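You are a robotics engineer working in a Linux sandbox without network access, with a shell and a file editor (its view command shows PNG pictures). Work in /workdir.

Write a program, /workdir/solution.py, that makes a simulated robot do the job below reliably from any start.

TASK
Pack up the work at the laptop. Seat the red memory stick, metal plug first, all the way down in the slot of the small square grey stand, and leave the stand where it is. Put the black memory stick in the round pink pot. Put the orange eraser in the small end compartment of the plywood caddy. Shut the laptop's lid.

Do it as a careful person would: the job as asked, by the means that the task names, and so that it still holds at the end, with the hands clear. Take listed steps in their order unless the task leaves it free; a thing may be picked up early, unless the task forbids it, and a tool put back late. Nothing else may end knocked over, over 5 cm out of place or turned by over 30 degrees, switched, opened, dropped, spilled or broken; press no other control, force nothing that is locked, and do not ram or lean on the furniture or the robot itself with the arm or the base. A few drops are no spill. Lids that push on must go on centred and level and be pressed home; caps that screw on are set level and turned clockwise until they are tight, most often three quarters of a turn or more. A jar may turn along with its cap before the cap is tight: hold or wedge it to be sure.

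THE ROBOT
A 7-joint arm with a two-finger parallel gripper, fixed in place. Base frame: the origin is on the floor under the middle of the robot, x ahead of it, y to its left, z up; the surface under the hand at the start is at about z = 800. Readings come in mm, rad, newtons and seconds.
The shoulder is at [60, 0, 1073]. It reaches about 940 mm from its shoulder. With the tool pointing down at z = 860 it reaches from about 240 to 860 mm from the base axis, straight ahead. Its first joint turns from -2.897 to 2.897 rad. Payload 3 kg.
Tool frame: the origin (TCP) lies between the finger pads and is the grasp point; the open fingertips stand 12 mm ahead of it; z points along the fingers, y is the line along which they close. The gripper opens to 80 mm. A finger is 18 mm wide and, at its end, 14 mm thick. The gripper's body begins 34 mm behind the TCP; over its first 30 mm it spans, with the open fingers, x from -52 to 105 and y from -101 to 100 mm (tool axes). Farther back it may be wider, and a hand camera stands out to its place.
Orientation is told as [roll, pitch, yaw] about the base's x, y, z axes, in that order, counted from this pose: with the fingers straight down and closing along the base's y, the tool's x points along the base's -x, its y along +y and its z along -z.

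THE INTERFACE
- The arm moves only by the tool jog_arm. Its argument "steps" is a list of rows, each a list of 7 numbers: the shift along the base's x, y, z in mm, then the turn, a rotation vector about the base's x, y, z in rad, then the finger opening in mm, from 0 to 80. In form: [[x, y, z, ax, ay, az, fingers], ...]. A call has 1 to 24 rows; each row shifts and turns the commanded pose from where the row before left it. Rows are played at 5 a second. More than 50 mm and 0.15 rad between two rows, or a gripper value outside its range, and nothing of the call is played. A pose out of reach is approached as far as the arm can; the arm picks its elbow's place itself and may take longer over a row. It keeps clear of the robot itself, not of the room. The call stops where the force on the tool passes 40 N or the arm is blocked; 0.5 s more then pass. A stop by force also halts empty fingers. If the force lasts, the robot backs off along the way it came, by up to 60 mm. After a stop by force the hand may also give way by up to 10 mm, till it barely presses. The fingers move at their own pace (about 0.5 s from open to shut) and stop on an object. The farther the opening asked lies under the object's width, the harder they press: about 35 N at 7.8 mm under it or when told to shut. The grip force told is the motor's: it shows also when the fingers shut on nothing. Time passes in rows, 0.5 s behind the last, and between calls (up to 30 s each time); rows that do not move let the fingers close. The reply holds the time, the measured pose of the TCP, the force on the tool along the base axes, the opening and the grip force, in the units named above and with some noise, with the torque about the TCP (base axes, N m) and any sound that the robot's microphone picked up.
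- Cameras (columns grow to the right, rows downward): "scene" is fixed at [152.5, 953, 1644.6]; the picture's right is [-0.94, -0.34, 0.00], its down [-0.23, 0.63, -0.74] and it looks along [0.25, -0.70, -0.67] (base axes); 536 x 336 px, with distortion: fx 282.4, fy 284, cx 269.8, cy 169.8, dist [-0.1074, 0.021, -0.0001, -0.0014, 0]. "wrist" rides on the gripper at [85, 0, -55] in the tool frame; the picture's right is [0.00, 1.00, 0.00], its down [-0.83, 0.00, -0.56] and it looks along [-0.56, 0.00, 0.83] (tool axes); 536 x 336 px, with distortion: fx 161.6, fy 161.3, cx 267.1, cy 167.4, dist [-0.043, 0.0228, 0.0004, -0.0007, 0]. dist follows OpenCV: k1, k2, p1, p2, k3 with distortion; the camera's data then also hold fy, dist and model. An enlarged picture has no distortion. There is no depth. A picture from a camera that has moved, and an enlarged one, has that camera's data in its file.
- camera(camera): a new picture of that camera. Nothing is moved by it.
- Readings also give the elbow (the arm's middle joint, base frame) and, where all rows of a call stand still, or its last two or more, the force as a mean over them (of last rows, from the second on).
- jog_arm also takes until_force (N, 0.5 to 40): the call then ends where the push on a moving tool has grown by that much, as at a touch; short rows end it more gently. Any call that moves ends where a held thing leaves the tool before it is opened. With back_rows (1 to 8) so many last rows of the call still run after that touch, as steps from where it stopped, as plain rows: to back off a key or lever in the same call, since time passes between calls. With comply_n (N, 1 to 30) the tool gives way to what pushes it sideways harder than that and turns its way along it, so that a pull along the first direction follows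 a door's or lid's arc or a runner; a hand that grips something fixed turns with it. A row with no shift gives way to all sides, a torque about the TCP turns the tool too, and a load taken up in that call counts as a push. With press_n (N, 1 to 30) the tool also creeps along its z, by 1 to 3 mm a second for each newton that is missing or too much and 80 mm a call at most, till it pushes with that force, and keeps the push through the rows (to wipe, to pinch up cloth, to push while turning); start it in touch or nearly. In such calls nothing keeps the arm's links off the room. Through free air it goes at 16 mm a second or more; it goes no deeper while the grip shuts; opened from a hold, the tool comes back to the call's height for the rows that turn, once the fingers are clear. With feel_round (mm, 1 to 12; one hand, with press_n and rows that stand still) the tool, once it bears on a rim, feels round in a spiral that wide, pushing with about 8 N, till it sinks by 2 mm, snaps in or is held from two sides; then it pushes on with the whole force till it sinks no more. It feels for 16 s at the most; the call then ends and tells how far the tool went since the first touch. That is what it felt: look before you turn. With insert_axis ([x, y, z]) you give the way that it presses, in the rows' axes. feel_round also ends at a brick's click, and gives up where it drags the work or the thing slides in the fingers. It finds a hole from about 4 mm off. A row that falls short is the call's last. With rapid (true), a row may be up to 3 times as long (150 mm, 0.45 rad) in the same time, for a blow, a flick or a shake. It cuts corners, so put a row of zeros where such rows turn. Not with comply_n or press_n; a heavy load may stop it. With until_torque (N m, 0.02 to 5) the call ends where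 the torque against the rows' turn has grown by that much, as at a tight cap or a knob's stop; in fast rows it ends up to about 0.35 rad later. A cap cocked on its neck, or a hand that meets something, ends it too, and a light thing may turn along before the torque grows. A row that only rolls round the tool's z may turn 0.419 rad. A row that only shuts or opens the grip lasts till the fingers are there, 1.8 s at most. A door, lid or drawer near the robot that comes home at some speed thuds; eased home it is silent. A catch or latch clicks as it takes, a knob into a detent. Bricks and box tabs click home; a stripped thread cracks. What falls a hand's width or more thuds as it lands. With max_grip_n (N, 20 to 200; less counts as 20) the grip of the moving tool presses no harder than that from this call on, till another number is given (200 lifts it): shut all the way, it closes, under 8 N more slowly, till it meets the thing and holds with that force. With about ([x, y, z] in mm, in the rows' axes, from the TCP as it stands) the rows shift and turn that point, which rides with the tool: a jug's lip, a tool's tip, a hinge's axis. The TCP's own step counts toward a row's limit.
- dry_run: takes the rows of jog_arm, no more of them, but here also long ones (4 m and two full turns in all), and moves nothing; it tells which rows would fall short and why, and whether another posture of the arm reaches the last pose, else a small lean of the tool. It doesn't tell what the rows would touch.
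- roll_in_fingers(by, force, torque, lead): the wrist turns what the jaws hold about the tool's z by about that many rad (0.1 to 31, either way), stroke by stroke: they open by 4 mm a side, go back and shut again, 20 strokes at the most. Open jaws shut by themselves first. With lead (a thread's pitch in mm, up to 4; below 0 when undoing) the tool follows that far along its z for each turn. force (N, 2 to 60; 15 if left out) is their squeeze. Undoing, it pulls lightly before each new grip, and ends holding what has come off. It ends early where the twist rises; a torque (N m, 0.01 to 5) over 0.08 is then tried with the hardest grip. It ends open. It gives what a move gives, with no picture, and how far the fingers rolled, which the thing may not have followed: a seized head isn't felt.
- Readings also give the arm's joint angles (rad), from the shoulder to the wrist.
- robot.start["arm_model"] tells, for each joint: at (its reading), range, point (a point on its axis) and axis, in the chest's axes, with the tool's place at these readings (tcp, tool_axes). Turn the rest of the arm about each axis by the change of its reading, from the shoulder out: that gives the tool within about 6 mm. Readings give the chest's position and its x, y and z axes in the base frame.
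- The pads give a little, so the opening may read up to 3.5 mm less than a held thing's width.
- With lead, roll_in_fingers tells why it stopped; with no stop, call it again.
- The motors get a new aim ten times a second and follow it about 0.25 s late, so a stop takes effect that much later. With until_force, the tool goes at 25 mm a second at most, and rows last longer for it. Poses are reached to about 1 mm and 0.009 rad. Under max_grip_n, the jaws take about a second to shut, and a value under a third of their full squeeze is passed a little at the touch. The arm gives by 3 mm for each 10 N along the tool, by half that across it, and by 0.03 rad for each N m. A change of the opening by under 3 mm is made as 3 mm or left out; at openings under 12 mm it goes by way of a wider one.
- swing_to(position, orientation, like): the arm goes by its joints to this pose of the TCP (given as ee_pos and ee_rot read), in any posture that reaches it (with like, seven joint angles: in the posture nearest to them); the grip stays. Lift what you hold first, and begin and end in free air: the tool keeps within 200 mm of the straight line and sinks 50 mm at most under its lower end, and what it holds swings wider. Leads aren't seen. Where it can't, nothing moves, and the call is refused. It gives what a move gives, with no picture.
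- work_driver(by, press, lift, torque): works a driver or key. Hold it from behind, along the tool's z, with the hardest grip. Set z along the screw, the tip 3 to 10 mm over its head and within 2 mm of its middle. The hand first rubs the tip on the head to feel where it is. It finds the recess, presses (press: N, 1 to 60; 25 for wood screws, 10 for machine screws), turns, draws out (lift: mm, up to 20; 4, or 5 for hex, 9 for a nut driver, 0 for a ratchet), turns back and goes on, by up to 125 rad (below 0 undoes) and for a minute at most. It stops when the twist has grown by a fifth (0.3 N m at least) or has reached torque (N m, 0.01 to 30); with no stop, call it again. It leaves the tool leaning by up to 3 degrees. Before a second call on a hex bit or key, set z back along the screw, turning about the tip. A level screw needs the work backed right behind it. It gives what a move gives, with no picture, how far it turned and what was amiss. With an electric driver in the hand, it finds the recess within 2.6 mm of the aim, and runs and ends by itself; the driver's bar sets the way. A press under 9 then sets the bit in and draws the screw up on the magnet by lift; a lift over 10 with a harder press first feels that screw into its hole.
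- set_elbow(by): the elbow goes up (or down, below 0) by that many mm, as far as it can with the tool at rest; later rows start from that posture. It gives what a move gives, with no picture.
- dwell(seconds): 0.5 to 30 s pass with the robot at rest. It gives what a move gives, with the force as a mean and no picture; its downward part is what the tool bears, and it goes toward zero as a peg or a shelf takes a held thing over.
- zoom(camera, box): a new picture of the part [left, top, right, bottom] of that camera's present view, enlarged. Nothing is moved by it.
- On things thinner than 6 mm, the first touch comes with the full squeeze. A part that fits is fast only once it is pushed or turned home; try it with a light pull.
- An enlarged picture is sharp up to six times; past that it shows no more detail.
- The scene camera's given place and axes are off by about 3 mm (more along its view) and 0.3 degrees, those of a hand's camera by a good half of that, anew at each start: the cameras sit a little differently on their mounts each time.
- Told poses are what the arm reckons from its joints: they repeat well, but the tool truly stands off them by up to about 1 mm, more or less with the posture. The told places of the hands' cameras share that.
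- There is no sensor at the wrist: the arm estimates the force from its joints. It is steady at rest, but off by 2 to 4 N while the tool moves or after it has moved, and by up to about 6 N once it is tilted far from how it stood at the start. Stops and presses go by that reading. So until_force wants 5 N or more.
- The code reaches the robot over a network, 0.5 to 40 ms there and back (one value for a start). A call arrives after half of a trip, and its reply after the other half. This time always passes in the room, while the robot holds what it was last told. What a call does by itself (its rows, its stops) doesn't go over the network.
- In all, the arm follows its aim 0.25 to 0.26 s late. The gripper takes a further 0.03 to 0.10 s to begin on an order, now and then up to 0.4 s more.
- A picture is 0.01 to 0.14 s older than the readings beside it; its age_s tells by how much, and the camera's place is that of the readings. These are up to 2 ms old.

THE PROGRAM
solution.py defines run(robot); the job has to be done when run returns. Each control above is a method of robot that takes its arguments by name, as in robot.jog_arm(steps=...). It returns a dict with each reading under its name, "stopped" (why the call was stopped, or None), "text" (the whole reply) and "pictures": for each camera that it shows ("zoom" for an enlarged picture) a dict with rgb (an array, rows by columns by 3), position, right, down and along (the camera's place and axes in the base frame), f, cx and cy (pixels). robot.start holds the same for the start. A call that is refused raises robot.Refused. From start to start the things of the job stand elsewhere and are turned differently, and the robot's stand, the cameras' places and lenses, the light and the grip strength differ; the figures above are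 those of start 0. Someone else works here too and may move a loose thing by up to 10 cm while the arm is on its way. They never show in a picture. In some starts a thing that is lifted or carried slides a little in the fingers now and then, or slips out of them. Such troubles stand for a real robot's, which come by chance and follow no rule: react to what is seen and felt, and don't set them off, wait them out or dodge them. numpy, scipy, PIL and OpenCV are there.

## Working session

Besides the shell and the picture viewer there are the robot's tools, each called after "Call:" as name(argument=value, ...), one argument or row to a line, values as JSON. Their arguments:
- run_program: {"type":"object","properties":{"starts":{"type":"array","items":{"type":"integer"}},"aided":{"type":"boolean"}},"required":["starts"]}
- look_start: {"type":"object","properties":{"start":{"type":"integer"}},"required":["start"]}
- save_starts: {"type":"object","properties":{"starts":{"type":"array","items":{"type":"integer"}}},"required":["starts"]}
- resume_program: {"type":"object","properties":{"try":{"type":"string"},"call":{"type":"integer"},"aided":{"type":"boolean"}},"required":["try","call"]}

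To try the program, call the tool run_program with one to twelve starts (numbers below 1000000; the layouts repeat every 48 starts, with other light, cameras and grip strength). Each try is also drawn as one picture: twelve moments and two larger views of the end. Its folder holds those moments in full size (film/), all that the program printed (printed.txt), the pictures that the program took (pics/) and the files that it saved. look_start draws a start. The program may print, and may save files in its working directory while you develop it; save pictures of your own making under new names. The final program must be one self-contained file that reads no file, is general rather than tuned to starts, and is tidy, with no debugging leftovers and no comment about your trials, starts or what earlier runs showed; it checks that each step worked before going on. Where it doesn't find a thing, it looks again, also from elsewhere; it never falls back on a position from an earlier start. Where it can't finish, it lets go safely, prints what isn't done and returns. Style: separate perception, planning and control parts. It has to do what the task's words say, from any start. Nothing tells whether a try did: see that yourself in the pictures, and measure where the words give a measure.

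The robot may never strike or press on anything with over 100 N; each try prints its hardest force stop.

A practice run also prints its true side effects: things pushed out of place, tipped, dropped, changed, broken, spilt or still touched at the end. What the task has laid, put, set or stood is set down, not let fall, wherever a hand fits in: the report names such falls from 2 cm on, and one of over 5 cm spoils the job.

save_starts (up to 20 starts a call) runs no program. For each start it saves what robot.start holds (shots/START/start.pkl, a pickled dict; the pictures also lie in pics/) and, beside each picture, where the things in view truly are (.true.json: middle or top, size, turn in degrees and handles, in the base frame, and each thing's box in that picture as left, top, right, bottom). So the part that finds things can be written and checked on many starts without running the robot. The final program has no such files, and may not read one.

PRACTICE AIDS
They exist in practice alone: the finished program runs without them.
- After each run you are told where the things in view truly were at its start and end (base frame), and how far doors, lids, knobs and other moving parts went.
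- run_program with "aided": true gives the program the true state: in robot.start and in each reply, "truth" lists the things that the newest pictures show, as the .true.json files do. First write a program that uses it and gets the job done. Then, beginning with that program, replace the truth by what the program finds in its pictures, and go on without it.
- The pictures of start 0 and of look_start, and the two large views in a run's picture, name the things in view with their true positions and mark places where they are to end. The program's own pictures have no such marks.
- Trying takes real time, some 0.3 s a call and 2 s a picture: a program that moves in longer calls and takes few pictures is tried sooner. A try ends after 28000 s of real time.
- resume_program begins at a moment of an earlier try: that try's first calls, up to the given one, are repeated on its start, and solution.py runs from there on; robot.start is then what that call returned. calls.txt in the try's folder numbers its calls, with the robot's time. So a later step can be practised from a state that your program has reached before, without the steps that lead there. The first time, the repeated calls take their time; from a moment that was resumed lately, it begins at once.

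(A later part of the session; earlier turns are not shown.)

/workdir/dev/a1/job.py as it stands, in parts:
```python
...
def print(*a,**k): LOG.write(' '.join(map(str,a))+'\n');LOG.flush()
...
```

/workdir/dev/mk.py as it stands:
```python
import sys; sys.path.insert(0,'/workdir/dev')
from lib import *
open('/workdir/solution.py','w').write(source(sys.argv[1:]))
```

```bash
cd /workdir && sed -n 1,400p src/50_plan.py
```

```text
# ======================================================================================
# Planning
# ======================================================================================

RANDOM = np.random.default_rng(0)


class Setback(Exception):
    """Something has happened that calls for a fresh look."""


class NoWay(Setback):
    """A step can't be planned or carried out as things stand."""


class NotFound(NoWay):
    """A thing doesn't show anywhere."""


@dataclass
class Load:
    """A thing in the hand: its shape, its pose in the tool's frame, and its width between the jaws."""
    shape: Shape
    in_tool: Pose
    width: float

    def spheres(self):
        outline = self.shape.outline()
        return np.c_[self.in_tool.place(outline[:, :3]), outline[:, 3]]


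@dataclass
class Reach:
    """A pose for the tool, the straight way into it, and the posture in which that way begins."""
    tool: Pose
    way_out: np.ndarray
    joints: np.ndarray
    cost: float
    clearance: float
    index: int

    @property
    def entry(self):
        return self.tool.shifted(self.way_out)


def shortfall(value, wanted):
    """0 where the value is at least what is wanted, rising to 1 where it is 0."""
    return (np.maximum(wanted - value, 0) / wanted) ** 2


def finger_corners(opening):
    x, y, side = grid([-FINGER_HALF_WIDTH, FINGER_HALF_WIDTH], [0, 14], [-1, 1])
    return np.c_[x, side * (opening / 2 + y), np.full(len(x), FINGER_TIP)]


class Space:
    """Clearances and postures of the arm among the things of a scene."""
    LAST_JOINT_VALUES = np.arange(JOINT_LOW[6] + 0.02, JOINT_HIGH[6], 0.035)

    def __init__(self, scene, opening, load=None, without=(), horizon=55.0):
        self.plan, self.barred, self.horizon = scene.plan, scene.barred, horizon
        self.boxes = scene.obstacles(without)
        self.fingers = finger_spheres(opening)
        self.carried = load.spheres() if load else np.zeros((0, 4))

    def from_boxes(self, centres, radii):
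        """Least distance, up to the horizon, of each set of spheres (N, K, 3) from the things."""
        least = np.full(len(centres), self.horizon)
        middle = centres.mean(0)
        sweep = norm(centres - middle).max(0) + radii + self.horizon
        for box in self.boxes:
            close = box.distance(middle) < sweep
            if close.any():
                least = np.minimum(least, (box.distance(centres[:, close]) - radii[close]).min(-1))
        return least

    def _from_clutter(self, centres, radii, layer, top):
        beside = self.plan.read(layer, centres)
        return (np.hypot(beside, np.maximum(centres[..., 2] - top, 0)) - radii).min(-1)

    def _solid_clearance(self, centres, radii):
        least = np.minimum(self.from_boxes(centres, radii), (centres[..., 2] - radii).min(-1) - TABLE)
        for layer in self.plan.layers[1:] if self.plan else ():
            least = np.minimum(least, self._from_clutter(centres, radii, *layer))
        return np.minimum(least, self_clearance(centres, radii))

    def _arm_clearance(self, joints):
        spheres = arm_spheres(joints)
        return np.minimum(self._solid_clearance(*spheres), shoulder_clearance(joints, *spheres))

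    def hand_clearance(self, tools):
        """Least distance of the hand and its load from things; only fingers and load may near the table."""
        body = self._solid_clearance(tools.place(HAND_SPHERES[:, :3]), HAND_SPHERES[:, 3])
        tip = np.vstack([self.fingers, self.carried])
        return np.minimum(body, self.from_boxes(tools.place(tip[:, :3]), tip[:, 3]))

    def clutter_cost(self, tools):
        """The height of low clutter is only roughly known, so a hand close over it is second best."""
        if not self.plan:
            return 0.0
        gap = self._from_clutter(tools.place(HAND_SPHERES[:, :3]), HAND_SPHERES[:, 3], *self.plan.layers[0])
        return 3 * np.minimum(shortfall(gap, 10), 4)

    def clearance(self, joints):
        """Least distance of the whole arm, with fingers and load, from everything."""
        tools, _ = arm_frames(joints)
        hand = np.vstack([HAND_SPHERES, self.fingers, self.carried])
        centres = tools.place(hand[:, :3])
        least = np.minimum.reduce([self._solid_clearance(centres, hand[:, 3]), self._arm_clearance(joints),
                                   shoulder_clearance(joints, centres, hand[:, 3])])
        if self.plan:
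            least = np.minimum(least, self._from_clutter(centres, hand[:, 3], *self.plan.layers[0]))
        return least

    def _is_barred(self, joints):
        return (np.abs(joints[..., None, :] - np.reshape(self.barred, (-1, 7))).max(-1) < 0.2).any(-1)

    def posture_cost(self, joints):
        _, frames = arm_frames(joints)
        margin = np.minimum(joints - JOINT_LOW, JOINT_HIGH - joints)
        margin[..., 3] = np.minimum(2.5 * (JOINT_HIGH[3] - joints[..., 3]), 0.8 * (joints[..., 3] - 0.5))
        gap = self._arm_clearance(joints)
        elbow_low = np.maximum(SHOULDER[2] + 80 - frames["elbow"][..., 2], 0) / 40
        ruled_out = (gap < 6) | (margin.min(-1) < 0.08) | self._is_barred(joints)
        return (5 * shortfall(margin, 0.3).sum(-1) + 8 * shortfall(gap, 35) + np.where(ruled_out, np.inf, 0)
                + 2 * frames["elbow_axis"][..., 2] ** 2 + elbow_low + 0.25 * joints[..., 2] ** 2
                + 0.1 * joints[..., 4] ** 2 + 1.5 * np.minimum(shortfall(joints[..., 5], 0.3), 1.5))

    def best_postures(self, tools, near, pull=0.1, last_joint=None):
        """For each pose the posture of least cost, and that cost, which is infinite where there is none."""
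        options = postures(tools, self.LAST_JOINT_VALUES if last_joint is None else last_joint)
        costs = np.full(options.shape[:2], np.inf)
        real = ~np.isnan(options[..., 0])
        if real.any():
            costs[real] = self.posture_cost(options[real])
            away = np.abs(options - np.reshape(near, (-1, 1, 7))).sum(-1)
            costs[real] += pull * away[real]
        rows, best = np.arange(len(costs)), costs.argmin(1)
        return options[rows, best], costs[rows, best]

    def follow(self, tools, joints):
        """The postures in which the arm gets to these poses by a short move from the given postures."""
        joints = np.reshape(joints, (-1, 7))
        found, costs = self.best_postures(tools, joints, 3.0, joints[:, 6:] + np.linspace(-0.45, 0.45, 37))
        moved = np.abs(found - joints)
        smooth = np.isfinite(costs) & (np.nan_to_num(moved, nan=9).max(-1) < 1.0)
        return found, np.where(smooth, costs - 3.0 * np.nan_to_num(moved).sum(-1), np.inf)

    def _entry_postures(self, tools, ways_out, near, pull):
        """The postures in which to begin the ways into these poses, and their costs. Each is the best at one end
        of its way that also does for the other end."""
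        at_goal, goal_cost = self.best_postures(tools, near, pull)
        if not ways_out.any():
            return at_goal, 1.3 * goal_cost
        before, cost_before = self.follow(tools.shifted(ways_out), np.nan_to_num(at_goal))
        at_entry, entry_cost = self.best_postures(tools.shifted(ways_out), near, pull)
        _, cost_after = self.follow(tools, np.nan_to_num(at_entry))
        costs = 0.65 * np.array([goal_cost + cost_before, entry_cost + cost_after])
        return np.where((costs[0] < costs[1])[:, None], before, at_entry), costs.min(0)

    def choose(self, tools, ways_out, costs, near, wanted=12.0, least=2.0, pull=0.1, limit=400):
        """The best of many candidate poses, each with its straight way out and its own cost."""
        ways_out = np.broadcast_to(ways_out, tools.p.shape)
        costs = np.broadcast_to(costs, len(tools.p)) + np.where(within_reach(tools), 0, np.inf)
        gap = np.full(len(costs), np.inf)
        for share in np.linspace(0, 1, 1 + int(np.ceil(norm(ways_out).max() / 12))):
            alive = np.flatnonzero(np.isfinite(costs) & (gap >= least))
            if len(alive):
                gap[alive] = np.minimum(gap[alive], self.hand_clearance(tools[alive].shifted(share * ways_out[alive])))
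        alive = np.flatnonzero(np.isfinite(costs) & (gap >= least))
        if not len(alive):
            raise NoWay("the hand has no room")
        so_far = costs[alive] + 10 * shortfall(gap[alive], wanted) + self.clutter_cost(tools[alive])
        order, best = np.argsort(so_far)[:limit], None
        for begin in range(0, len(order), 20):
            batch = order[begin:begin + 20]
            if best and so_far[batch[0]] >= best.cost:
                break
            index = alive[batch]
            at_entry, posture_costs = self._entry_postures(tools[index], ways_out[index], near, pull)
            total = so_far[batch] + posture_costs
            k = total.argmin()
            if np.isfinite(total[k]) and (best is None or total[k] < best.cost):
                best = Reach(tools[index[k]], ways_out[index[k]], at_entry[k], total[k], gap[index[k]], index[k])
        if best is None:
            raise NoWay("the arm can't reach it")
        return best

    def _retreats(self, joints):
        """Postures on straight ways from a posture into free air: up, towards the robot, and back along the tool."""
        tool, _ = arm_frames(joints)
        inward = -level(heading(tool.p - SHOULDER))
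        ways = unit(np.array([UP, UP + inward, 0.3 * UP + inward, 0.3 * UP - tool.R[:, 2]]))
        found, last = [], np.tile(joints, (len(ways), 1))
        for distance in (35, 80, 140, 210):
            last, costs = self.follow(Pose(tool.p + distance * ways, np.tile(tool.R, (len(ways), 1, 1))), last)
            last, ways = last[np.isfinite(costs)], ways[np.isfinite(costs)]
            found += list(last)
            if not len(ways):
                break
        return found

    def _transit_clearance(self, joints):
        """As clearance, but the bench counts as much nearer, for loose things on it may have been moved."""
        tip = np.vstack([self.fingers, self.carried])
        lowest = arm_frames(joints)[0].place(tip[:, :3])[..., 2].min(-1)
        return np.minimum(self.clearance(joints), (lowest - TABLE) / 3.5)

    def route(self, start, goal):
        """Postures through which the arm swings clear of things, by a wide margin if it can."""
        for wanted in (25.0, 14.0, 8.0):
            way = self._search_route(start, goal, wanted)
            if way:
                return way
        raise NoWay("there is no clear way for the arm")

    def _search_route(self, start, goal, wanted):
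        """The shortest way over a lazily tested roadmap, or None."""
        ends = np.array([start, goal])
        places, gaps = arm_frames(ends)[0].p, self._transit_clearance(ends)

        def are_clear(joints):
            """Near the route's ends less distance is due."""
            from_ends = norm(arm_frames(joints)[0].p[:, None] - places)
            due = np.minimum(wanted, (gaps - 0.3 * np.abs(gaps) - 0.5 + 0.1 * from_ends).min(1))
            return (self._transit_clearance(joints) >= due) & ~(self._is_barred(joints) & (from_ends[:, 0] > 60))

        def is_open(a, b):
            joints = a + np.linspace(0, 1, 3 + int(np.abs(b - a).max() / 0.03))[:, None] * (b - a)
            return are_clear(joints[1::6]).all() and are_clear(joints).all()

        if is_open(start, goal):
            return [goal]
        nodes, tested = np.array([start, goal] + self._retreats(start) + self._retreats(goal)), {}
        for spread in (0.15, 0.25, 0.4, 0.6):
            a, b = nodes[RANDOM.integers(len(nodes), size=(2, 70))]
            more = a + RANDOM.random((70, 1)) * (b - a) + RANDOM.normal(0, spread, (70, 7))
            more = np.clip(more, JOINT_LOW + 0.1, JOINT_HIGH - 0.1)
            nodes = np.vstack([nodes, more[are_clear(more)][:30]])
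            way = shortest_way(nodes, is_open, tested)
            if way:
                return way
        return None


def shortest_way(nodes, is_open, tested, patience=250):
    """The nodes on the shortest way from node 0 to node 1, testing only the legs that it would take."""
    lengths = 0.3 + norm((nodes[:, None] - nodes) * [1.5, 1.5, 1, 1, 0.6, 0.6, 0.4])
    for _ in range(patience):
        for (a, b), is_clear in tested.items():
            if not is_clear:
                lengths[a, b] = lengths[b, a] = np.inf
        _, before = dijkstra(lengths, indices=1, return_predecessors=True)
        if before[0] < 0:
            return None
        way = [0]
        while way[-1] != 1:
            way.append(before[way[-1]])
        for leg in map(frozenset, zip(way, way[1:])):
            if leg not in tested:
                tested[leg] = is_open(*nodes[list(leg)])
            if not tested[leg]:
                break
        else:
            return list(nodes[way[1:]])
    return None


def in_short_legs(way, longest=0.9):
    """The postures after the first on a way, so close together that the arm keeps to the straight legs."""
    for start, end in zip(way, way[1:]):
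        yield from np.linspace(start, end, 1 + int(np.ceil(np.abs(end - start).max() / longest)))[1:]


def within_reach(tools):
    """A quick test: can the wrist lie near enough to the shoulder, and not too near?"""
    z = tools.R[..., 2]
    span = tools.p - TOOL_LENGTH * z - SHOULDER
    along = dot(span, z)
    across = norm(span - along[..., None] * z)
    return (np.hypot(along, across - WRIST_OFFSET) < 716) & (np.hypot(along, across + WRIST_OFFSET) > 215)


# ----- looking -----

def plan_look(space, outline, distances, near, slants=(0, 12, 24, 36)):
    """A pose from which the hand's camera looks down on all these points, at the slant that comes first if it
    can, with nothing in between."""
    target = outline.mean(0)
    yaw, pitch, distance, k, side = grid(np.arange(16) * np.pi / 8, rad([0, 14, 28]), distances, range(len(slants)), [-1, 0, 1])
    R, lean = turn_z(yaw) @ turn_y(pitch) @ TOOL_DOWN, rad(slants)[k]
    back = -level(heading(target - SHOULDER) + side * rad(70)) * np.sin(lean)[:, None] + np.cos(lean)[:, None] * UP
    cameras = target + distance[:, None] * back
    seen = (outline - cameras[:, None]) @ R @ CAMERA_IN_TOOL.R
    right, down = np.moveaxis(seen[..., :2] / np.maximum(seen[..., 2:], 1), -1, 0)
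    in_hand = CAMERA_IN_TOOL.local(space.carried[:, :3])
    lowest = np.min(in_hand[:, 1] / in_hand[:, 2], initial=0.2)
    outside = np.max([np.abs(right) - 0.95, -0.97 - down, down - lowest, 0 * down], (0, 2))
    costs = 1.25 * k + 0.02 * (distance - min(distances)) + 0.5 * pitch + 40 * outside
    costs[(outside > 0.3) | ((lean == 0) & (side != 0))] = np.inf
    alive, points = np.isfinite(costs), np.vstack([target, outline])
    lines = points + np.linspace(0.3, 1, 12)[:, None, None, None] * (cameras[alive, None] - points)
    hidden = np.zeros(lines.shape[1:3], bool)
    for box in space.boxes:
        hidden |= (box.distance(lines) < 10).any(0)
    costs[alive] += 8 * hidden.mean(1) + 20 * hidden[:, 0]
    return space.choose(Pose(cameras - R @ CAMERA_IN_TOOL.p, R), np.zeros(3), costs, near, wanted=35, least=15,
                        pull=0.5, limit=160)


def plan_survey(space, azimuth, near, pitch=0.0):
    """A pose high over the bench from which the hand's camera takes in the part that lies this way;
    with a pitch, the wall behind it."""
    aside, radius, height = grid(rad([0, -15, 15, -30, 30]), [360, 400, 320], [1150, 1200])
    R = turn_z(azimuth) @ turn_y(-pitch) @ TOOL_DOWN
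    places = SHOULDER * [1, 1, 0] + radius[:, None] * level(azimuth + aside) + height[:, None] * UP
    tools = Pose(places + TOOL_LENGTH * (R[:, 2] + UP), np.broadcast_to(R, (len(places), 3, 3)))
    costs = 6 * np.abs(aside) + np.abs(radius - 360) / 20 + (height - 1150) / 50
    return space.choose(tools, np.zeros(3), costs, near, wanted=50, least=30, pull=0.5)


# ----- picking up -----

@dataclass
class Grasps:
    """Candidate grasps of one thing: its pose, the tool's poses, a cost for each, and the width gripped."""
    thing: Pose
    tools: Pose
    costs: np.ndarray
    width: float

    def load(self, shape, index):
        return Load(shape, self.tools[index].inverse() @ self.thing, self.width)


def lying_grasps(shape, pose, tilts, pointing=(1, -1), forward=0.0, costs=0.0):
    """Grasps across a lying thing. The tool leans so that its fingers point towards the thing's end
    `pointing` (+1 or -1), which sticks out; they hold it at the other end, or `forward` of that, with the
    camera on either side."""
    flat = abs(pose.R[2, 2]) > 0.7
    half_height, width = (shape.half[2], 2 * shape.half[1]) if flat else (shape.half[1], 2 * shape.half[2])
    k, end, camera_ahead = grid(np.arange(len(tilts)), pointing, [False, True])
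    tilt, cost = rad(tilts)[k], np.broadcast_to(costs, len(tilts))[k]
    along = pose.yaw + np.where(end > 0, 0, np.pi)
    R = turn_z(along) @ turn_y(-tilt) @ turn_z(np.pi * camera_ahead) @ TOOL_DOWN
    rear = np.where(end > 0, shape.holdable[0], -shape.holdable[1])
    inset = np.interp(tilt, rad([0, 12, 25, 50]), [-8.0, -4.0, 4.0, 7.0]) + 0.5 * (half_height - 4) + forward
    floor_gap = 1.5 + 0.3 * (half_height - 4)
    lowest_corner = pose.p + (rear + inset)[:, None] * level(along) + (floor_gap - half_height) * UP
    corner = np.c_[np.where(camera_ahead, -1, 1) * FINGER_HALF_WIDTH, 0 * tilt, FINGER_TIP + 0 * tilt]
    tools = Pose(lowest_corner - (R @ corner[..., None])[..., 0], R)
    return Grasps(pose, tools, cost, width)


def end_to_end_grasps(shape, pose):
    """Grasps of a lying thing by its two ends, for where the hand has no room across it."""
    tilt, flip = grid(rad([0, -12, 12, -25, 25, -40, 40]), [0, np.pi])
    R = turn_z(pose.yaw + np.pi / 2 + flip) @ turn_y(tilt) @ TOOL_DOWN
    half_height = shape.half[2] if abs(pose.R[2, 2]) > 0.7 else shape.half[1]
    tips = pose.place(shape.middle) + (1.5 - half_height + FINGER_HALF_WIDTH * np.abs(np.sin(tilt)))[:, None] * UP
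    tools = Pose(tips - FINGER_TIP * R[..., 2], R)
    return Grasps(pose, tools, 3 + 3 * np.abs(tilt), shape.ends[1] - shape.ends[0])


def open_for(width):
    return min(width + 18, WIDE_OPEN)


def pick_way_out(tools):
    return 45 * unit(UP - 0.6 * tools.R[..., 2])


def plan_pick(scene, shape, grasps, index, near, cost=0.0):
    space = Space(scene, open_for(grasps.width), without=[shape.name])
    tools = grasps.tools[[index]]
    return space.choose(tools, pick_way_out(tools), cost, near, wanted=11, least=3)


@dataclass
class Transfer:
    pick: Reach
    load: Load
    place: Reach

    @property
    def cost(self):
        return self.pick.cost + self.place.cost


def plan_transfer(scene, shape, families, near, plan_place, good_enough=0.0):
    """Of all grasps in these families, the one for which picking and placing together cost least."""
    picks, best, reason = [], None, NoWay("it has no grasp")
    for grasps in families:
        for index, cost in enumerate(grasps.costs):
            try:
                picks.append((plan_pick(scene, shape, grasps, index, near, cost), grasps.load(shape, index)))
            except NoWay as error:
```

```bash
cd /workdir && sed -n 400,665p src/50_plan.py; cat dev/res.py; ls dev
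```

```text
            except NoWay as error:
                reason = error
    for pick, load in sorted(picks, key=lambda option: option[0].cost):
        if best and best.cost <= pick.cost + good_enough:
            break
        try:
            transfer = Transfer(pick, load, plan_place(scene, load, pick.joints))
        except NoWay as error:
            reason = error
            continue
        if best is None or transfer.cost < best.cost:
            best = transfer
    if best is None:
        raise reason
    return best


# ----- setting down on the bench -----

def free_spots(scene, near_to, without, count=14, room=45.0):
    """Points of bare bench in easy reach, well away from everything, with a cost for each."""
    x, y = grid(np.arange(-300, 700, 25.0), np.arange(-700, 701, 25.0))
    spots = np.c_[x, y, np.full(len(x), TABLE + 5)]
    gap = scene.plan.read(scene.plan.to_covered, spots)
    for box in scene.obstacles(without):
        gap = np.minimum(gap, box.distance(spots))
    from_base = norm(spots[:, :2] - SHOULDER[:2])
    costs = norm(spots[:, :2] - near_to[:2]) / 200 + 4 * shortfall(gap, 2 * room) + ((from_base - 430) / 130) ** 2
    chosen = []
    for k in np.argsort(costs):
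        if gap[k] >= room and all(norm(spots[k] - spots[j]) > 45 for j in chosen):
            chosen.append(k)
            if len(chosen) == count:
                break
    if not chosen:
        raise NoWay("there is no free spot on the bench")
    return spots[chosen] - 5 * UP, costs[chosen]


def poses_on_spots(spots, spot_costs, attitude, height):
    """A thing in this attitude, turned every way on each spot; the poses and their costs."""
    k, yaw = grid(np.arange(len(spots)), np.arange(0, 2 * np.pi, np.pi / 8))
    return Pose(spots[k] + height * UP, turn_z(yaw) @ attitude), spot_costs[k]


def plan_stand_up(scene, load, near):
    """Where and how to stand the stick on its plug."""
    name = [load.shape.name]
    things, costs = poses_on_spots(*free_spots(scene, arm_frames(near)[0].p, name), PLUG_DOWN, load.shape.ends[1])
    space = Space(scene, open_for(load.width), load, without=name)
    return space.choose(things @ load.in_tool.inverse(), 45 * UP, costs, near, wanted=13, least=4, pull=0.25)


def plan_lay_down(scene, load, near):
    """Where and how to lay the thing down so that it is easy to take again with a leaning hand."""
    shape, name = load.shape, [load.shape.name]
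    flat = abs(load.in_tool.R[2, 2]) > abs(load.in_tool.R[2, 1])
    attitude = np.eye(3) if flat else turn_x(np.pi / 2)
    if (attitude @ load.in_tool.R.T)[2, 2] > 0:
        attitude = attitude @ turn_x(np.pi)
    if abs(load.in_tool.R[2, 0]) > 0.75:
        raise NoWay("it can't be laid down from this grasp")
    spots = free_spots(scene, arm_frames(near)[0].p, name)
    things, costs = poses_on_spots(*spots, attitude, shape.half[2 if flat else 1])
    lying = Pose.flat(0, 0, 0, 0)
    leaning = lying_grasps(shape, lying, [42], [1]).tools[1] if shape is ERASER else lying_grasps(shape, lying, [29], [1]).tools[0]
    space = Space(scene, open_for(load.width), without=name)
    again = Pose(things.p, turn_z(things.yaw)) @ leaning
    costs = costs + space.best_postures(again, near, 0.0)[1] + 10 * shortfall(space.hand_clearance(again), 11)
    space = Space(scene, open_for(load.width), load, without=name)
    return space.choose(things @ load.in_tool.inverse(), 45 * UP, costs, near, wanted=11, least=3, pull=0.25)


def plan_relocation(scene, shape, near):
    """Moves a thing that can't be taken well where it lies to a free spot. If need be the jaws come at it askew,
    and turn it as they shut."""
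    lying, to_middle = scene.poses[shape.name], (shape.holdable[1] - shape.holdable[0]) / 2 - 1
    for skews in ([0], [-12, 12], [-24, 24]):
        families = []
        for skew in turn_z(rad(skews)):
            pose = Pose(lying.place(shape.middle) - skew @ lying.R @ shape.middle, skew @ lying.R)
            families += [lying_grasps(shape, pose, [0], [1], to_middle), end_to_end_grasps(shape, pose),
                         lying_grasps(shape, pose, [12, 25, 42], costs=2.0)]
        with suppress(NoWay):
            return plan_transfer(scene, shape, families, near, plan_lay_down, good_enough=8)
    raise NoWay(f"the hand can't get at the {shape.name}")


# ----- the stand -----

def upright_grasps(pose):
    """Grasps of a stick that stands on its plug: from above, across its width, leaning either way."""
    tilt, flip = grid(rad([0, 10, -10, 20, 30, 40]), [0, np.pi])
    R = turn_z(heading(pose.R[:, 1]) + np.pi / 2 + flip) @ turn_y(-tilt) @ TOOL_DOWN
    tools = Pose(pose.p + (10 + 2 * np.abs(np.sin(tilt)))[:, None] * UP - 3.5 * R[..., 2], R)
    return Grasps(pose, tools, 3 * np.abs(tilt), 2 * RED_STICK.half[1])


PLUG_LEAN = rad([5, 12])      # along the slot and across it
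SLOT_CORNERS = np.stack(grid([1, -1], [1, -1], [0]), -1)


def corner_first(corner, past, height, lean=1.0):
    """The pose of the plug's tip in the stand's frame when the stick leans so that this corner of it is the lowest.
    That corner is at this height, and so far past the same corner of the slot."""
    along, across = lean * PLUG_LEAN * corner[:2]
    R = turn_x(-across) @ turn_y(along)
    return Pose(corner * (np.r_[SLOT_HALF, 0] + past) + height * UP - R @ (corner * np.r_[RED_STICK.tip, 0]), R)


def plan_seat(scene, load, near):
    """The tool's pose with the stick home in the slot, and the way down to it. The index tells the corner of the
    slot towards which the hand has room to lean."""
    stand, (turned, k) = scene.poses["stand"], grid([0, np.pi], range(len(SLOT_CORNERS)))
    in_stand = seated_stick(Pose.flat(0, 0, 0, 0), turned) @ load.in_tool.inverse()
    leans = [stand @ corner_first(corner, 0, PLUG_LENGTH) for corner in SLOT_CORNERS[k]]
    leaning = Pose(np.array([lean.p for lean in leans]), np.array([lean.R for lean in leans])) @ in_stand
    space = Space(scene, open_for(load.width), without=[load.shape.name, "stand"])
    gap = space.hand_clearance(leaning) - 2
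    costs = np.where(gap > 3, 10 * shortfall(gap, 20) + 0.5 * space.best_postures(leaning, near, 0)[1], np.inf)
    reach = space.choose(stand @ in_stand, 50 * UP, costs, near, wanted=20, least=3)
    return replace(reach, index=k[reach.index])


def plan_push(scene, near):
    """The shut fingertips on top of the seated stick, with the camera facing its broad side."""
    stand = scene.poses["stand"]
    flip, tilt = grid([0, np.pi], rad([0, 15, -15, 30]))
    R = turn_z(stand.yaw + np.pi / 2 + flip) @ turn_y(-tilt) @ TOOL_DOWN
    top = seated_stick(stand).place([RED_STICK.ends[0], 0, 0])
    space = Space(scene, 0, without=[RED_STICK.name, "stand"])
    return space.choose(Pose(top - FINGER_TIP * R[..., 2], R), 32 * UP, 10 * np.abs(tilt), near, wanted=20, pull=0.3)


# ----- the pot and the caddy -----

POT_RELEASE, CADDY_RELEASE = 8.0, 7.0      # how much the jaws open to let go


def fall_cost(fall):
    return fall / 6 + np.maximum(fall - 15, 0) / 2.5 + np.maximum(fall - 40, 0)


def plan_into_pot(scene, load, near):
    """The stick hangs steeply in the pot, as low as the fingers, which can't follow it in, allow."""
    pot, shape, opening = scene.poses["pot"], load.shape, load.width + POT_RELEASE
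    yaw, pitch = grid(np.arange(0, 2 * np.pi, np.pi / 12), rad(np.arange(-80, 81, 5)))
    R = turn_z(yaw) @ turn_y(pitch) @ TOOL_DOWN
    ends = load.in_tool.place([[x, 0, 0] for x in shape.ends])
    tip, tail = ends[np.argsort(-norm(ends))]
    along = R @ unit(tip - tail)
    lowest_finger = (finger_corners(opening) @ R[:, 2].T).min(0)
    lowest_stick = (load.spheres()[:, :3] @ R[:, 2].T).min(0)
    height = np.maximum(POT_HEIGHT + 3 - lowest_finger, POT_FLOOR + 1 - lowest_stick)
    in_pot = (R @ tip - 18 * along) * [1, 1, 0]
    tools = Pose(pot.p - in_pot + height[:, None] * UP, R)
    fall = height + (R @ load.in_tool.place(shape.middle))[:, 2] - POT_HEIGHT / 2
    from_pot = Space(Scene({"pot": pot}), opening).from_boxes(tools.place(HAND_SPHERES[:, :3]), HAND_SPHERES[:, 3])
    costs = fall_cost(fall) + 10 * shortfall(from_pot, 8) + 4 * (1 + along[:, 2])
    costs[(along[:, 2] > -np.sin(rad(58))) | (from_pot < 3)] = np.inf
    space = Space(scene, opening, without=[shape.name, "pot"])
    return space.choose(tools, 58 * UP, costs, near, wanted=12, least=3, pull=0.15)


def plan_into_caddy(scene, load, near):
    """Searches the tool's poses for one that holds the eraser low in the end compartment, clear of the walls."""
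    caddy = scene.poses["caddy"]
    space = Space(scene, load.width + CADDY_RELEASE, load, without=[load.shape.name], horizon=12.0)
    (x0, y0), (x1, y1) = COMPARTMENT
    outward = level(heading(caddy.place([x1, 0, 0]) - SHOULDER))
    middle, corners = load.in_tool.place(load.shape.middle), load.spheres()[:, :3]

    def candidates(values):
        x, y, lift, yaw, lean_x, lean_y, out_x, out_y = values.T
        lean = Rotation.from_rotvec(np.c_[lean_x, lean_y, 0 * x]).as_matrix()
        R = lean @ turn_z(yaw) @ TOOL_DOWN
        above_lowest = (R @ middle)[:, 2] - (corners @ R[:, 2].T).min(0)
        centre = caddy.place(np.c_[x, y, CADDY_FLOOR + lift + above_lowest])
        tools = Pose(centre - R @ middle, R)
        rise = np.maximum(CADDY_HEIGHT + 14 - CADDY_FLOOR - lift, 20)
        ways_out = rise[:, None] * np.c_[out_x, out_y, np.ones(len(x))]
        fall = np.maximum(lift, lift + above_lowest - load.shape.half[2] - 8)
        return tools, ways_out, fall_cost(fall)

    def score(values):
        tools, ways_out, costs = candidates(values)
        gap = np.min([space.hand_clearance(tools.shifted(s * ways_out)) for s in (0, 0.15, 0.35, 0.6, 0.85, 1)], 0)
        stretch = np.max([stretched(tools.shifted(s * ways_out)) for s in (0, 1)], 0)
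        return costs + 10 * shortfall(gap, 9) + 2 * np.maximum(4 - gap, 0) + np.maximum(stretch - 700, 0) ** 2 / 50

    low = np.array([x0 + 10, y0 + 10, 1.5, -np.inf, -1.2, -1.2, -0.9, -0.9])
    high = np.array([x1 - 10, y1 - 10, 45, np.inf, 1.2, 1.2, 0.9, 0.9])
    lean = rad(22) * np.cross(outward, UP)[:2]
    elites = []
    for yaw in caddy.yaw + np.arange(4) * np.pi / 2:
        mean = np.r_[(x0 + x1) / 2, 0, 14, yaw, lean, 0, 0]
        spread = np.diag(np.square([10, 22, 12, 0.35, 0.3, 0.3, 0.15, 0.15]))
        for generation in range(14):
            values = np.clip(RANDOM.multivariate_normal(mean, spread, 130), low, high)
            scores = score(values)
            elite = values[np.argsort(scores)[:20]]
            spread = 0.4 * spread + 0.6 * (elite - mean).T @ (elite - mean) / len(elite)
            mean = elite.mean(0)
            if generation == 5 and scores.min() > 45:
                break
        elites.append(elite)
    return space.choose(*candidates(np.vstack(elites)), near, wanted=9, least=2.5, pull=0.1)


def stretched(tools):
    """The least distance from the shoulder to the wrist with the tool in these poses."""
    z = tools.R[..., 2]
    span = tools.p - TOOL_LENGTH * z - SHOULDER
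    along = dot(span, z)
    return np.hypot(along, norm(span - along[..., None] * z) - WRIST_OFFSET)


# ----- the lid -----

LID_RUN_UP = rad(4)


def lid_arc(laptop, side, flip, hook, angles):
    """Poses in which the shut fingers draw the lid down. While it is steep they lie slanted over its edge, which
    also holds the laptop down on the bench; later their tips press on its back."""
    tilt, overlap = np.interp(angles, rad([10, 55]), [0, hook]), np.interp(angles, rad([0, 55, 100]), [30, 19, 13])
    edge = lid_frame(laptop, angles).place([[LAPTOP_DEPTH, side, -LID_BACK]])[:, 0]
    corner = edge - overlap[:, None] * lid_frame(laptop, np.minimum(angles, np.pi / 2 - tilt)).R[..., 0]
    R = laptop.R @ turn_y(-tilt) @ TOOL_DOWN
    return Pose(corner - R @ [FINGER_HALF_WIDTH, 0, FINGER_TIP], R @ turn_z(flip))


def plan_shut_lid(scene, near):
    """The Reach behind the lid's edge, and the poses from there to the shut lid."""
    angles = np.r_[np.arange(scene.lid_angle + LID_RUN_UP, rad(5), -rad(2)), rad([4, 3, 2.5, 2, 0])]
    side, flip, hook = grid([0, 35, -35, 70, -70], [0, np.pi], rad([38, 28]))
    arcs = [lid_arc(scene.poses["laptop"], *way, angles) for way in zip(side, flip, hook)]
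    costs, beside = np.abs(side) / 50 + 15 * (hook.max() - hook), Space(scene, 0, without=["laptop"])
    for k, arc in enumerate(arcs):
        gap, posture_costs = beside.hand_clearance(arc[::-4]).min(), beside.best_postures(arc[::-12], near, 0)[1]
        costs[k] += 10 * shortfall(gap, 25) + (posture_costs.mean() if gap > 5 else np.inf)
    starts = Pose(np.array([arc.p[0] for arc in arcs]), np.array([arc.R[0] for arc in arcs]))
    reach = Space(scene, 0).choose(starts, 50 * UP, costs, near, wanted=6, least=3)
    return reach, arcs[reach.index]


# ----- whole transfers -----

def plan_red_upright(scene, near):
    grasps = lying_grasps(RED_STICK, scene.poses[RED_STICK.name], [24, 29, 44, 47], [1])
    return plan_transfer(scene, RED_STICK, [grasps], near, plan_stand_up, good_enough=5)


def plan_red_into_stand(scene, near):
    return plan_transfer(scene, RED_STICK, [upright_grasps(scene.poses[RED_STICK.name])], near, plan_seat)


def plan_black_into_pot(scene, near):
    pose = scene.poses[BLACK_STICK.name]
    grasps = upright_grasps(pose) if is_upright(pose) else lying_grasps(BLACK_STICK, pose, [0, 12, 24, 29, 44], [1])
    return plan_transfer(scene, BLACK_STICK, [grasps], near, plan_into_pot, good_enough=5)


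def plan_eraser_into_caddy(scene, near):
    grasps = lying_grasps(ERASER, scene.poses[ERASER.name], [42, 25], costs=[0, 1.5])
    return plan_transfer(scene, ERASER, [grasps], near, plan_into_caddy, good_enough=13)

def restore(robot,f):
    """Job with the scene of a saved picture (development only)."""
    note(robot.start);d=pickle.load(open(f,'rb'));job=D.job=Job(robot)
    ts=truth_scene(list(d['truth'].values()));job.scene.plan,job.scene.wall_fittings=ts.plan,ts.wall_fittings
    for n,(p,R) in d['poses'].items(): job.scene.put(n,Pose(p,R))
    job.arm.camera_offset=d['offset']
    if d['load']:
        n,p,R,w=d['load'];job.hand.load=Load(SHAPES[n],Pose(p,R),w);job.arm.opening=0.
    return job
a1
base.py
c1.py
dbg.py
ed.py
ex1.py
ex2.py
ex3.py
ex4.py
ex5.py
ex6.py
ex7.py
ex8.py
ex9.py
exh.py
grid.py
kin.py
lib.py
m.py
mk.py
mont.py
ortho.py
p1.py
p10.py
p11.py
p12.py
p13.py
p2.py
p3.py
p4.py
p5.py
p6.py
p7.py
p8.py
p9.py
pv.py
q1.py
q10.py
q11.py
q12.py
q13.py
q14.py
q15.py
q2.py
q3.py
q4.py
q5.py
q6.py
q7.py
q8.py
q9.py
res.py
sum.py
t1.py
t10.py
t11.py
t11b.py
t12.py
t13.py
t14.py
t15.py
t2.py
t3.py
t4.py
t5.py
t6.py
t7.py
t8.py
t9.py
tab.py
tab2.py
truth.py
w1.py
```

```bash
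cd /workdir && cat > dev/ex10.py <<'EOF'
def run(robot):
    f=open('log.txt','w')
    r=robot.start
    print(r['ee_pos'],r['ee_rot'],r['ft_force'],file=f)
    for k in range(22):
        r=robot.jog_arm(steps=[[0,0,-0.7,0,0,0,0],[0,0,0,0,0,0,0],[0,0,0,0,0,0,0]])
        lid=[x for x in r['truth']['things'] if x['name']=='laptop lid'] if isinstance(r.get('truth'),dict) else None
        print(k,r['ee_pos'],r['ft_force'],r['stopped'],r.get('heard'),file=f)
        if r['stopped']: break
EOF
cp dev/ex10.py solution.py
```

```text
(no output)
```

Call:
resume_program(
  try="029_start22",
  call=170,
  aided=true,
)

```text
start 22: the program ran to its end; ended at 286 s after 22 calls; force stops 1, the hardest at 40 N; side effects: laptop lid is still touched; picture: runs/030_start22/film.png
truly, at the start (base frame, mm): red memory stick middle [346.0, 210.0, 804.0], turned -90.0 degrees; memory stick stand middle [432.0, 38.0, 808.0], turned 67.0 degrees; memory stick middle [326.0, 330.0, 804.0], turned -90.0 degrees; printed pot middle [429.0, 474.0, 822.0], turned 61.0 degrees; eraser middle [823.0, 15.0, 806.0], turned -11.0 degrees; plywood caddy middle [874.0, 200.0, 833.0], turned -90.0 degrees; laptop lid middle [581.0, -187.0, 919.0], turned to 100.0 degrees (shut 0.0, open 125.0)
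truly, at the end (base frame, mm): red memory stick middle [434.0, 39.0, 830.0], turned -113.0 degrees; memory stick stand middle [434.0, 38.0, 808.0], turned 67.0 degrees; printed pot middle [433.0, 471.0, 822.0], turned 60.0 degrees; eraser middle [856.0, 95.0, 834.0], turned -115.0 degrees; plywood caddy middle [874.0, 200.0, 833.0], turned -90.0 degrees; laptop lid middle [454.0, -187.0, 813.0], turned to -0.0 degrees (shut 0.0, open 125.0); laptop middle [454.0, -187.0, 805.0], turned -90.0 degrees
truly, parts that move: laptop lid turns from 0 (shut) to 125 (open) degrees: 100 at the start, -0 to 100 on the way, -0 at the end; pliers handle turns from 0 (shut) to 28 (open) degrees: 0 at the start, 0 to 0 on the way, 0 at the end
```

```bash
cd /workdir && cat runs/030_start22/log.txt | cut -c1-250
```

```text
[383.3, -187.5, 835.6] [-0.002, 0.0, -0.003] [1.5, 0.8, 1.3]
0 [383.3, -187.5, 834.6] [1.5, 1.1, 1.6] None None
1 [383.2, -187.5, 834.4] [1.7, 1.0, 1.0] None None
2 [383.0, -187.7, 833.8] [1.4, 1.7, 1.8] None None
3 [383.6, -187.6, 832.6] [0.4, 1.1, 0.9] None None
4 [383.6, -187.6, 831.6] [0.5, 0.6, 1.5] None None
5 [383.6, -187.6, 831.5] [0.5, 0.3, 1.0] None None
6 [383.4, -187.5, 830.1] [0.2, 0.9, 1.7] None None
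7 [383.4, -187.5, 829.9] [0.5, 0.9, 1.1] None None
8 [383.3, -187.5, 828.8] [-0.1, 0.6, 2.1] None None
9 [383.3, -187.5, 828.6] [0.2, 0.5, 1.5] None None
10 [383.5, -187.6, 827.4] [-0.6, 0.8, 2.3] None None
11 [383.5, -187.6, 827.2] [-0.3, 0.7, 1.6] None None
12 [383.5, -187.7, 826.6] [-0.9, 0.9, 4.0] None None
13 [383.5, -187.7, 826.6] [-1.1, 1.1, 5.1] None None
14 [383.5, -187.7, 826.6] [-2.2, 1.6, 8.4] None None
15 [383.5, -187.7, 826.6] [-2.9, 2.0, 11.1] None None
16 [383.5, -187.7, 826.6] [-2.8, 1.9, 11.3] None None
17 [383.5, -187.7, 826.6] [-3.7, 2.4, 14.2] None None
18 [383.5, -187.7, 826.6] [-4.6, 3.1, 17.4] None None
19 [383.5, -187.7, 826.6] [-4.4, 3.0, 17.3] None None
20 [383.5, -187.7, 826.6] [-5.3, 3.3, 20.3] None None
21 [383.5, -187.7, 826.6] [-6.2, 3.8, 23.4] None None
```

```bash
cd /workdir && export OMP_NUM_THREADS=1 OPENBLAS_NUM_THREADS=1 && python3 dev/mk.py truth.py dbg.py && df -h /workdir | tail -1
```

```text
/dev/vda        252G  3.7G   78G   5% /
```

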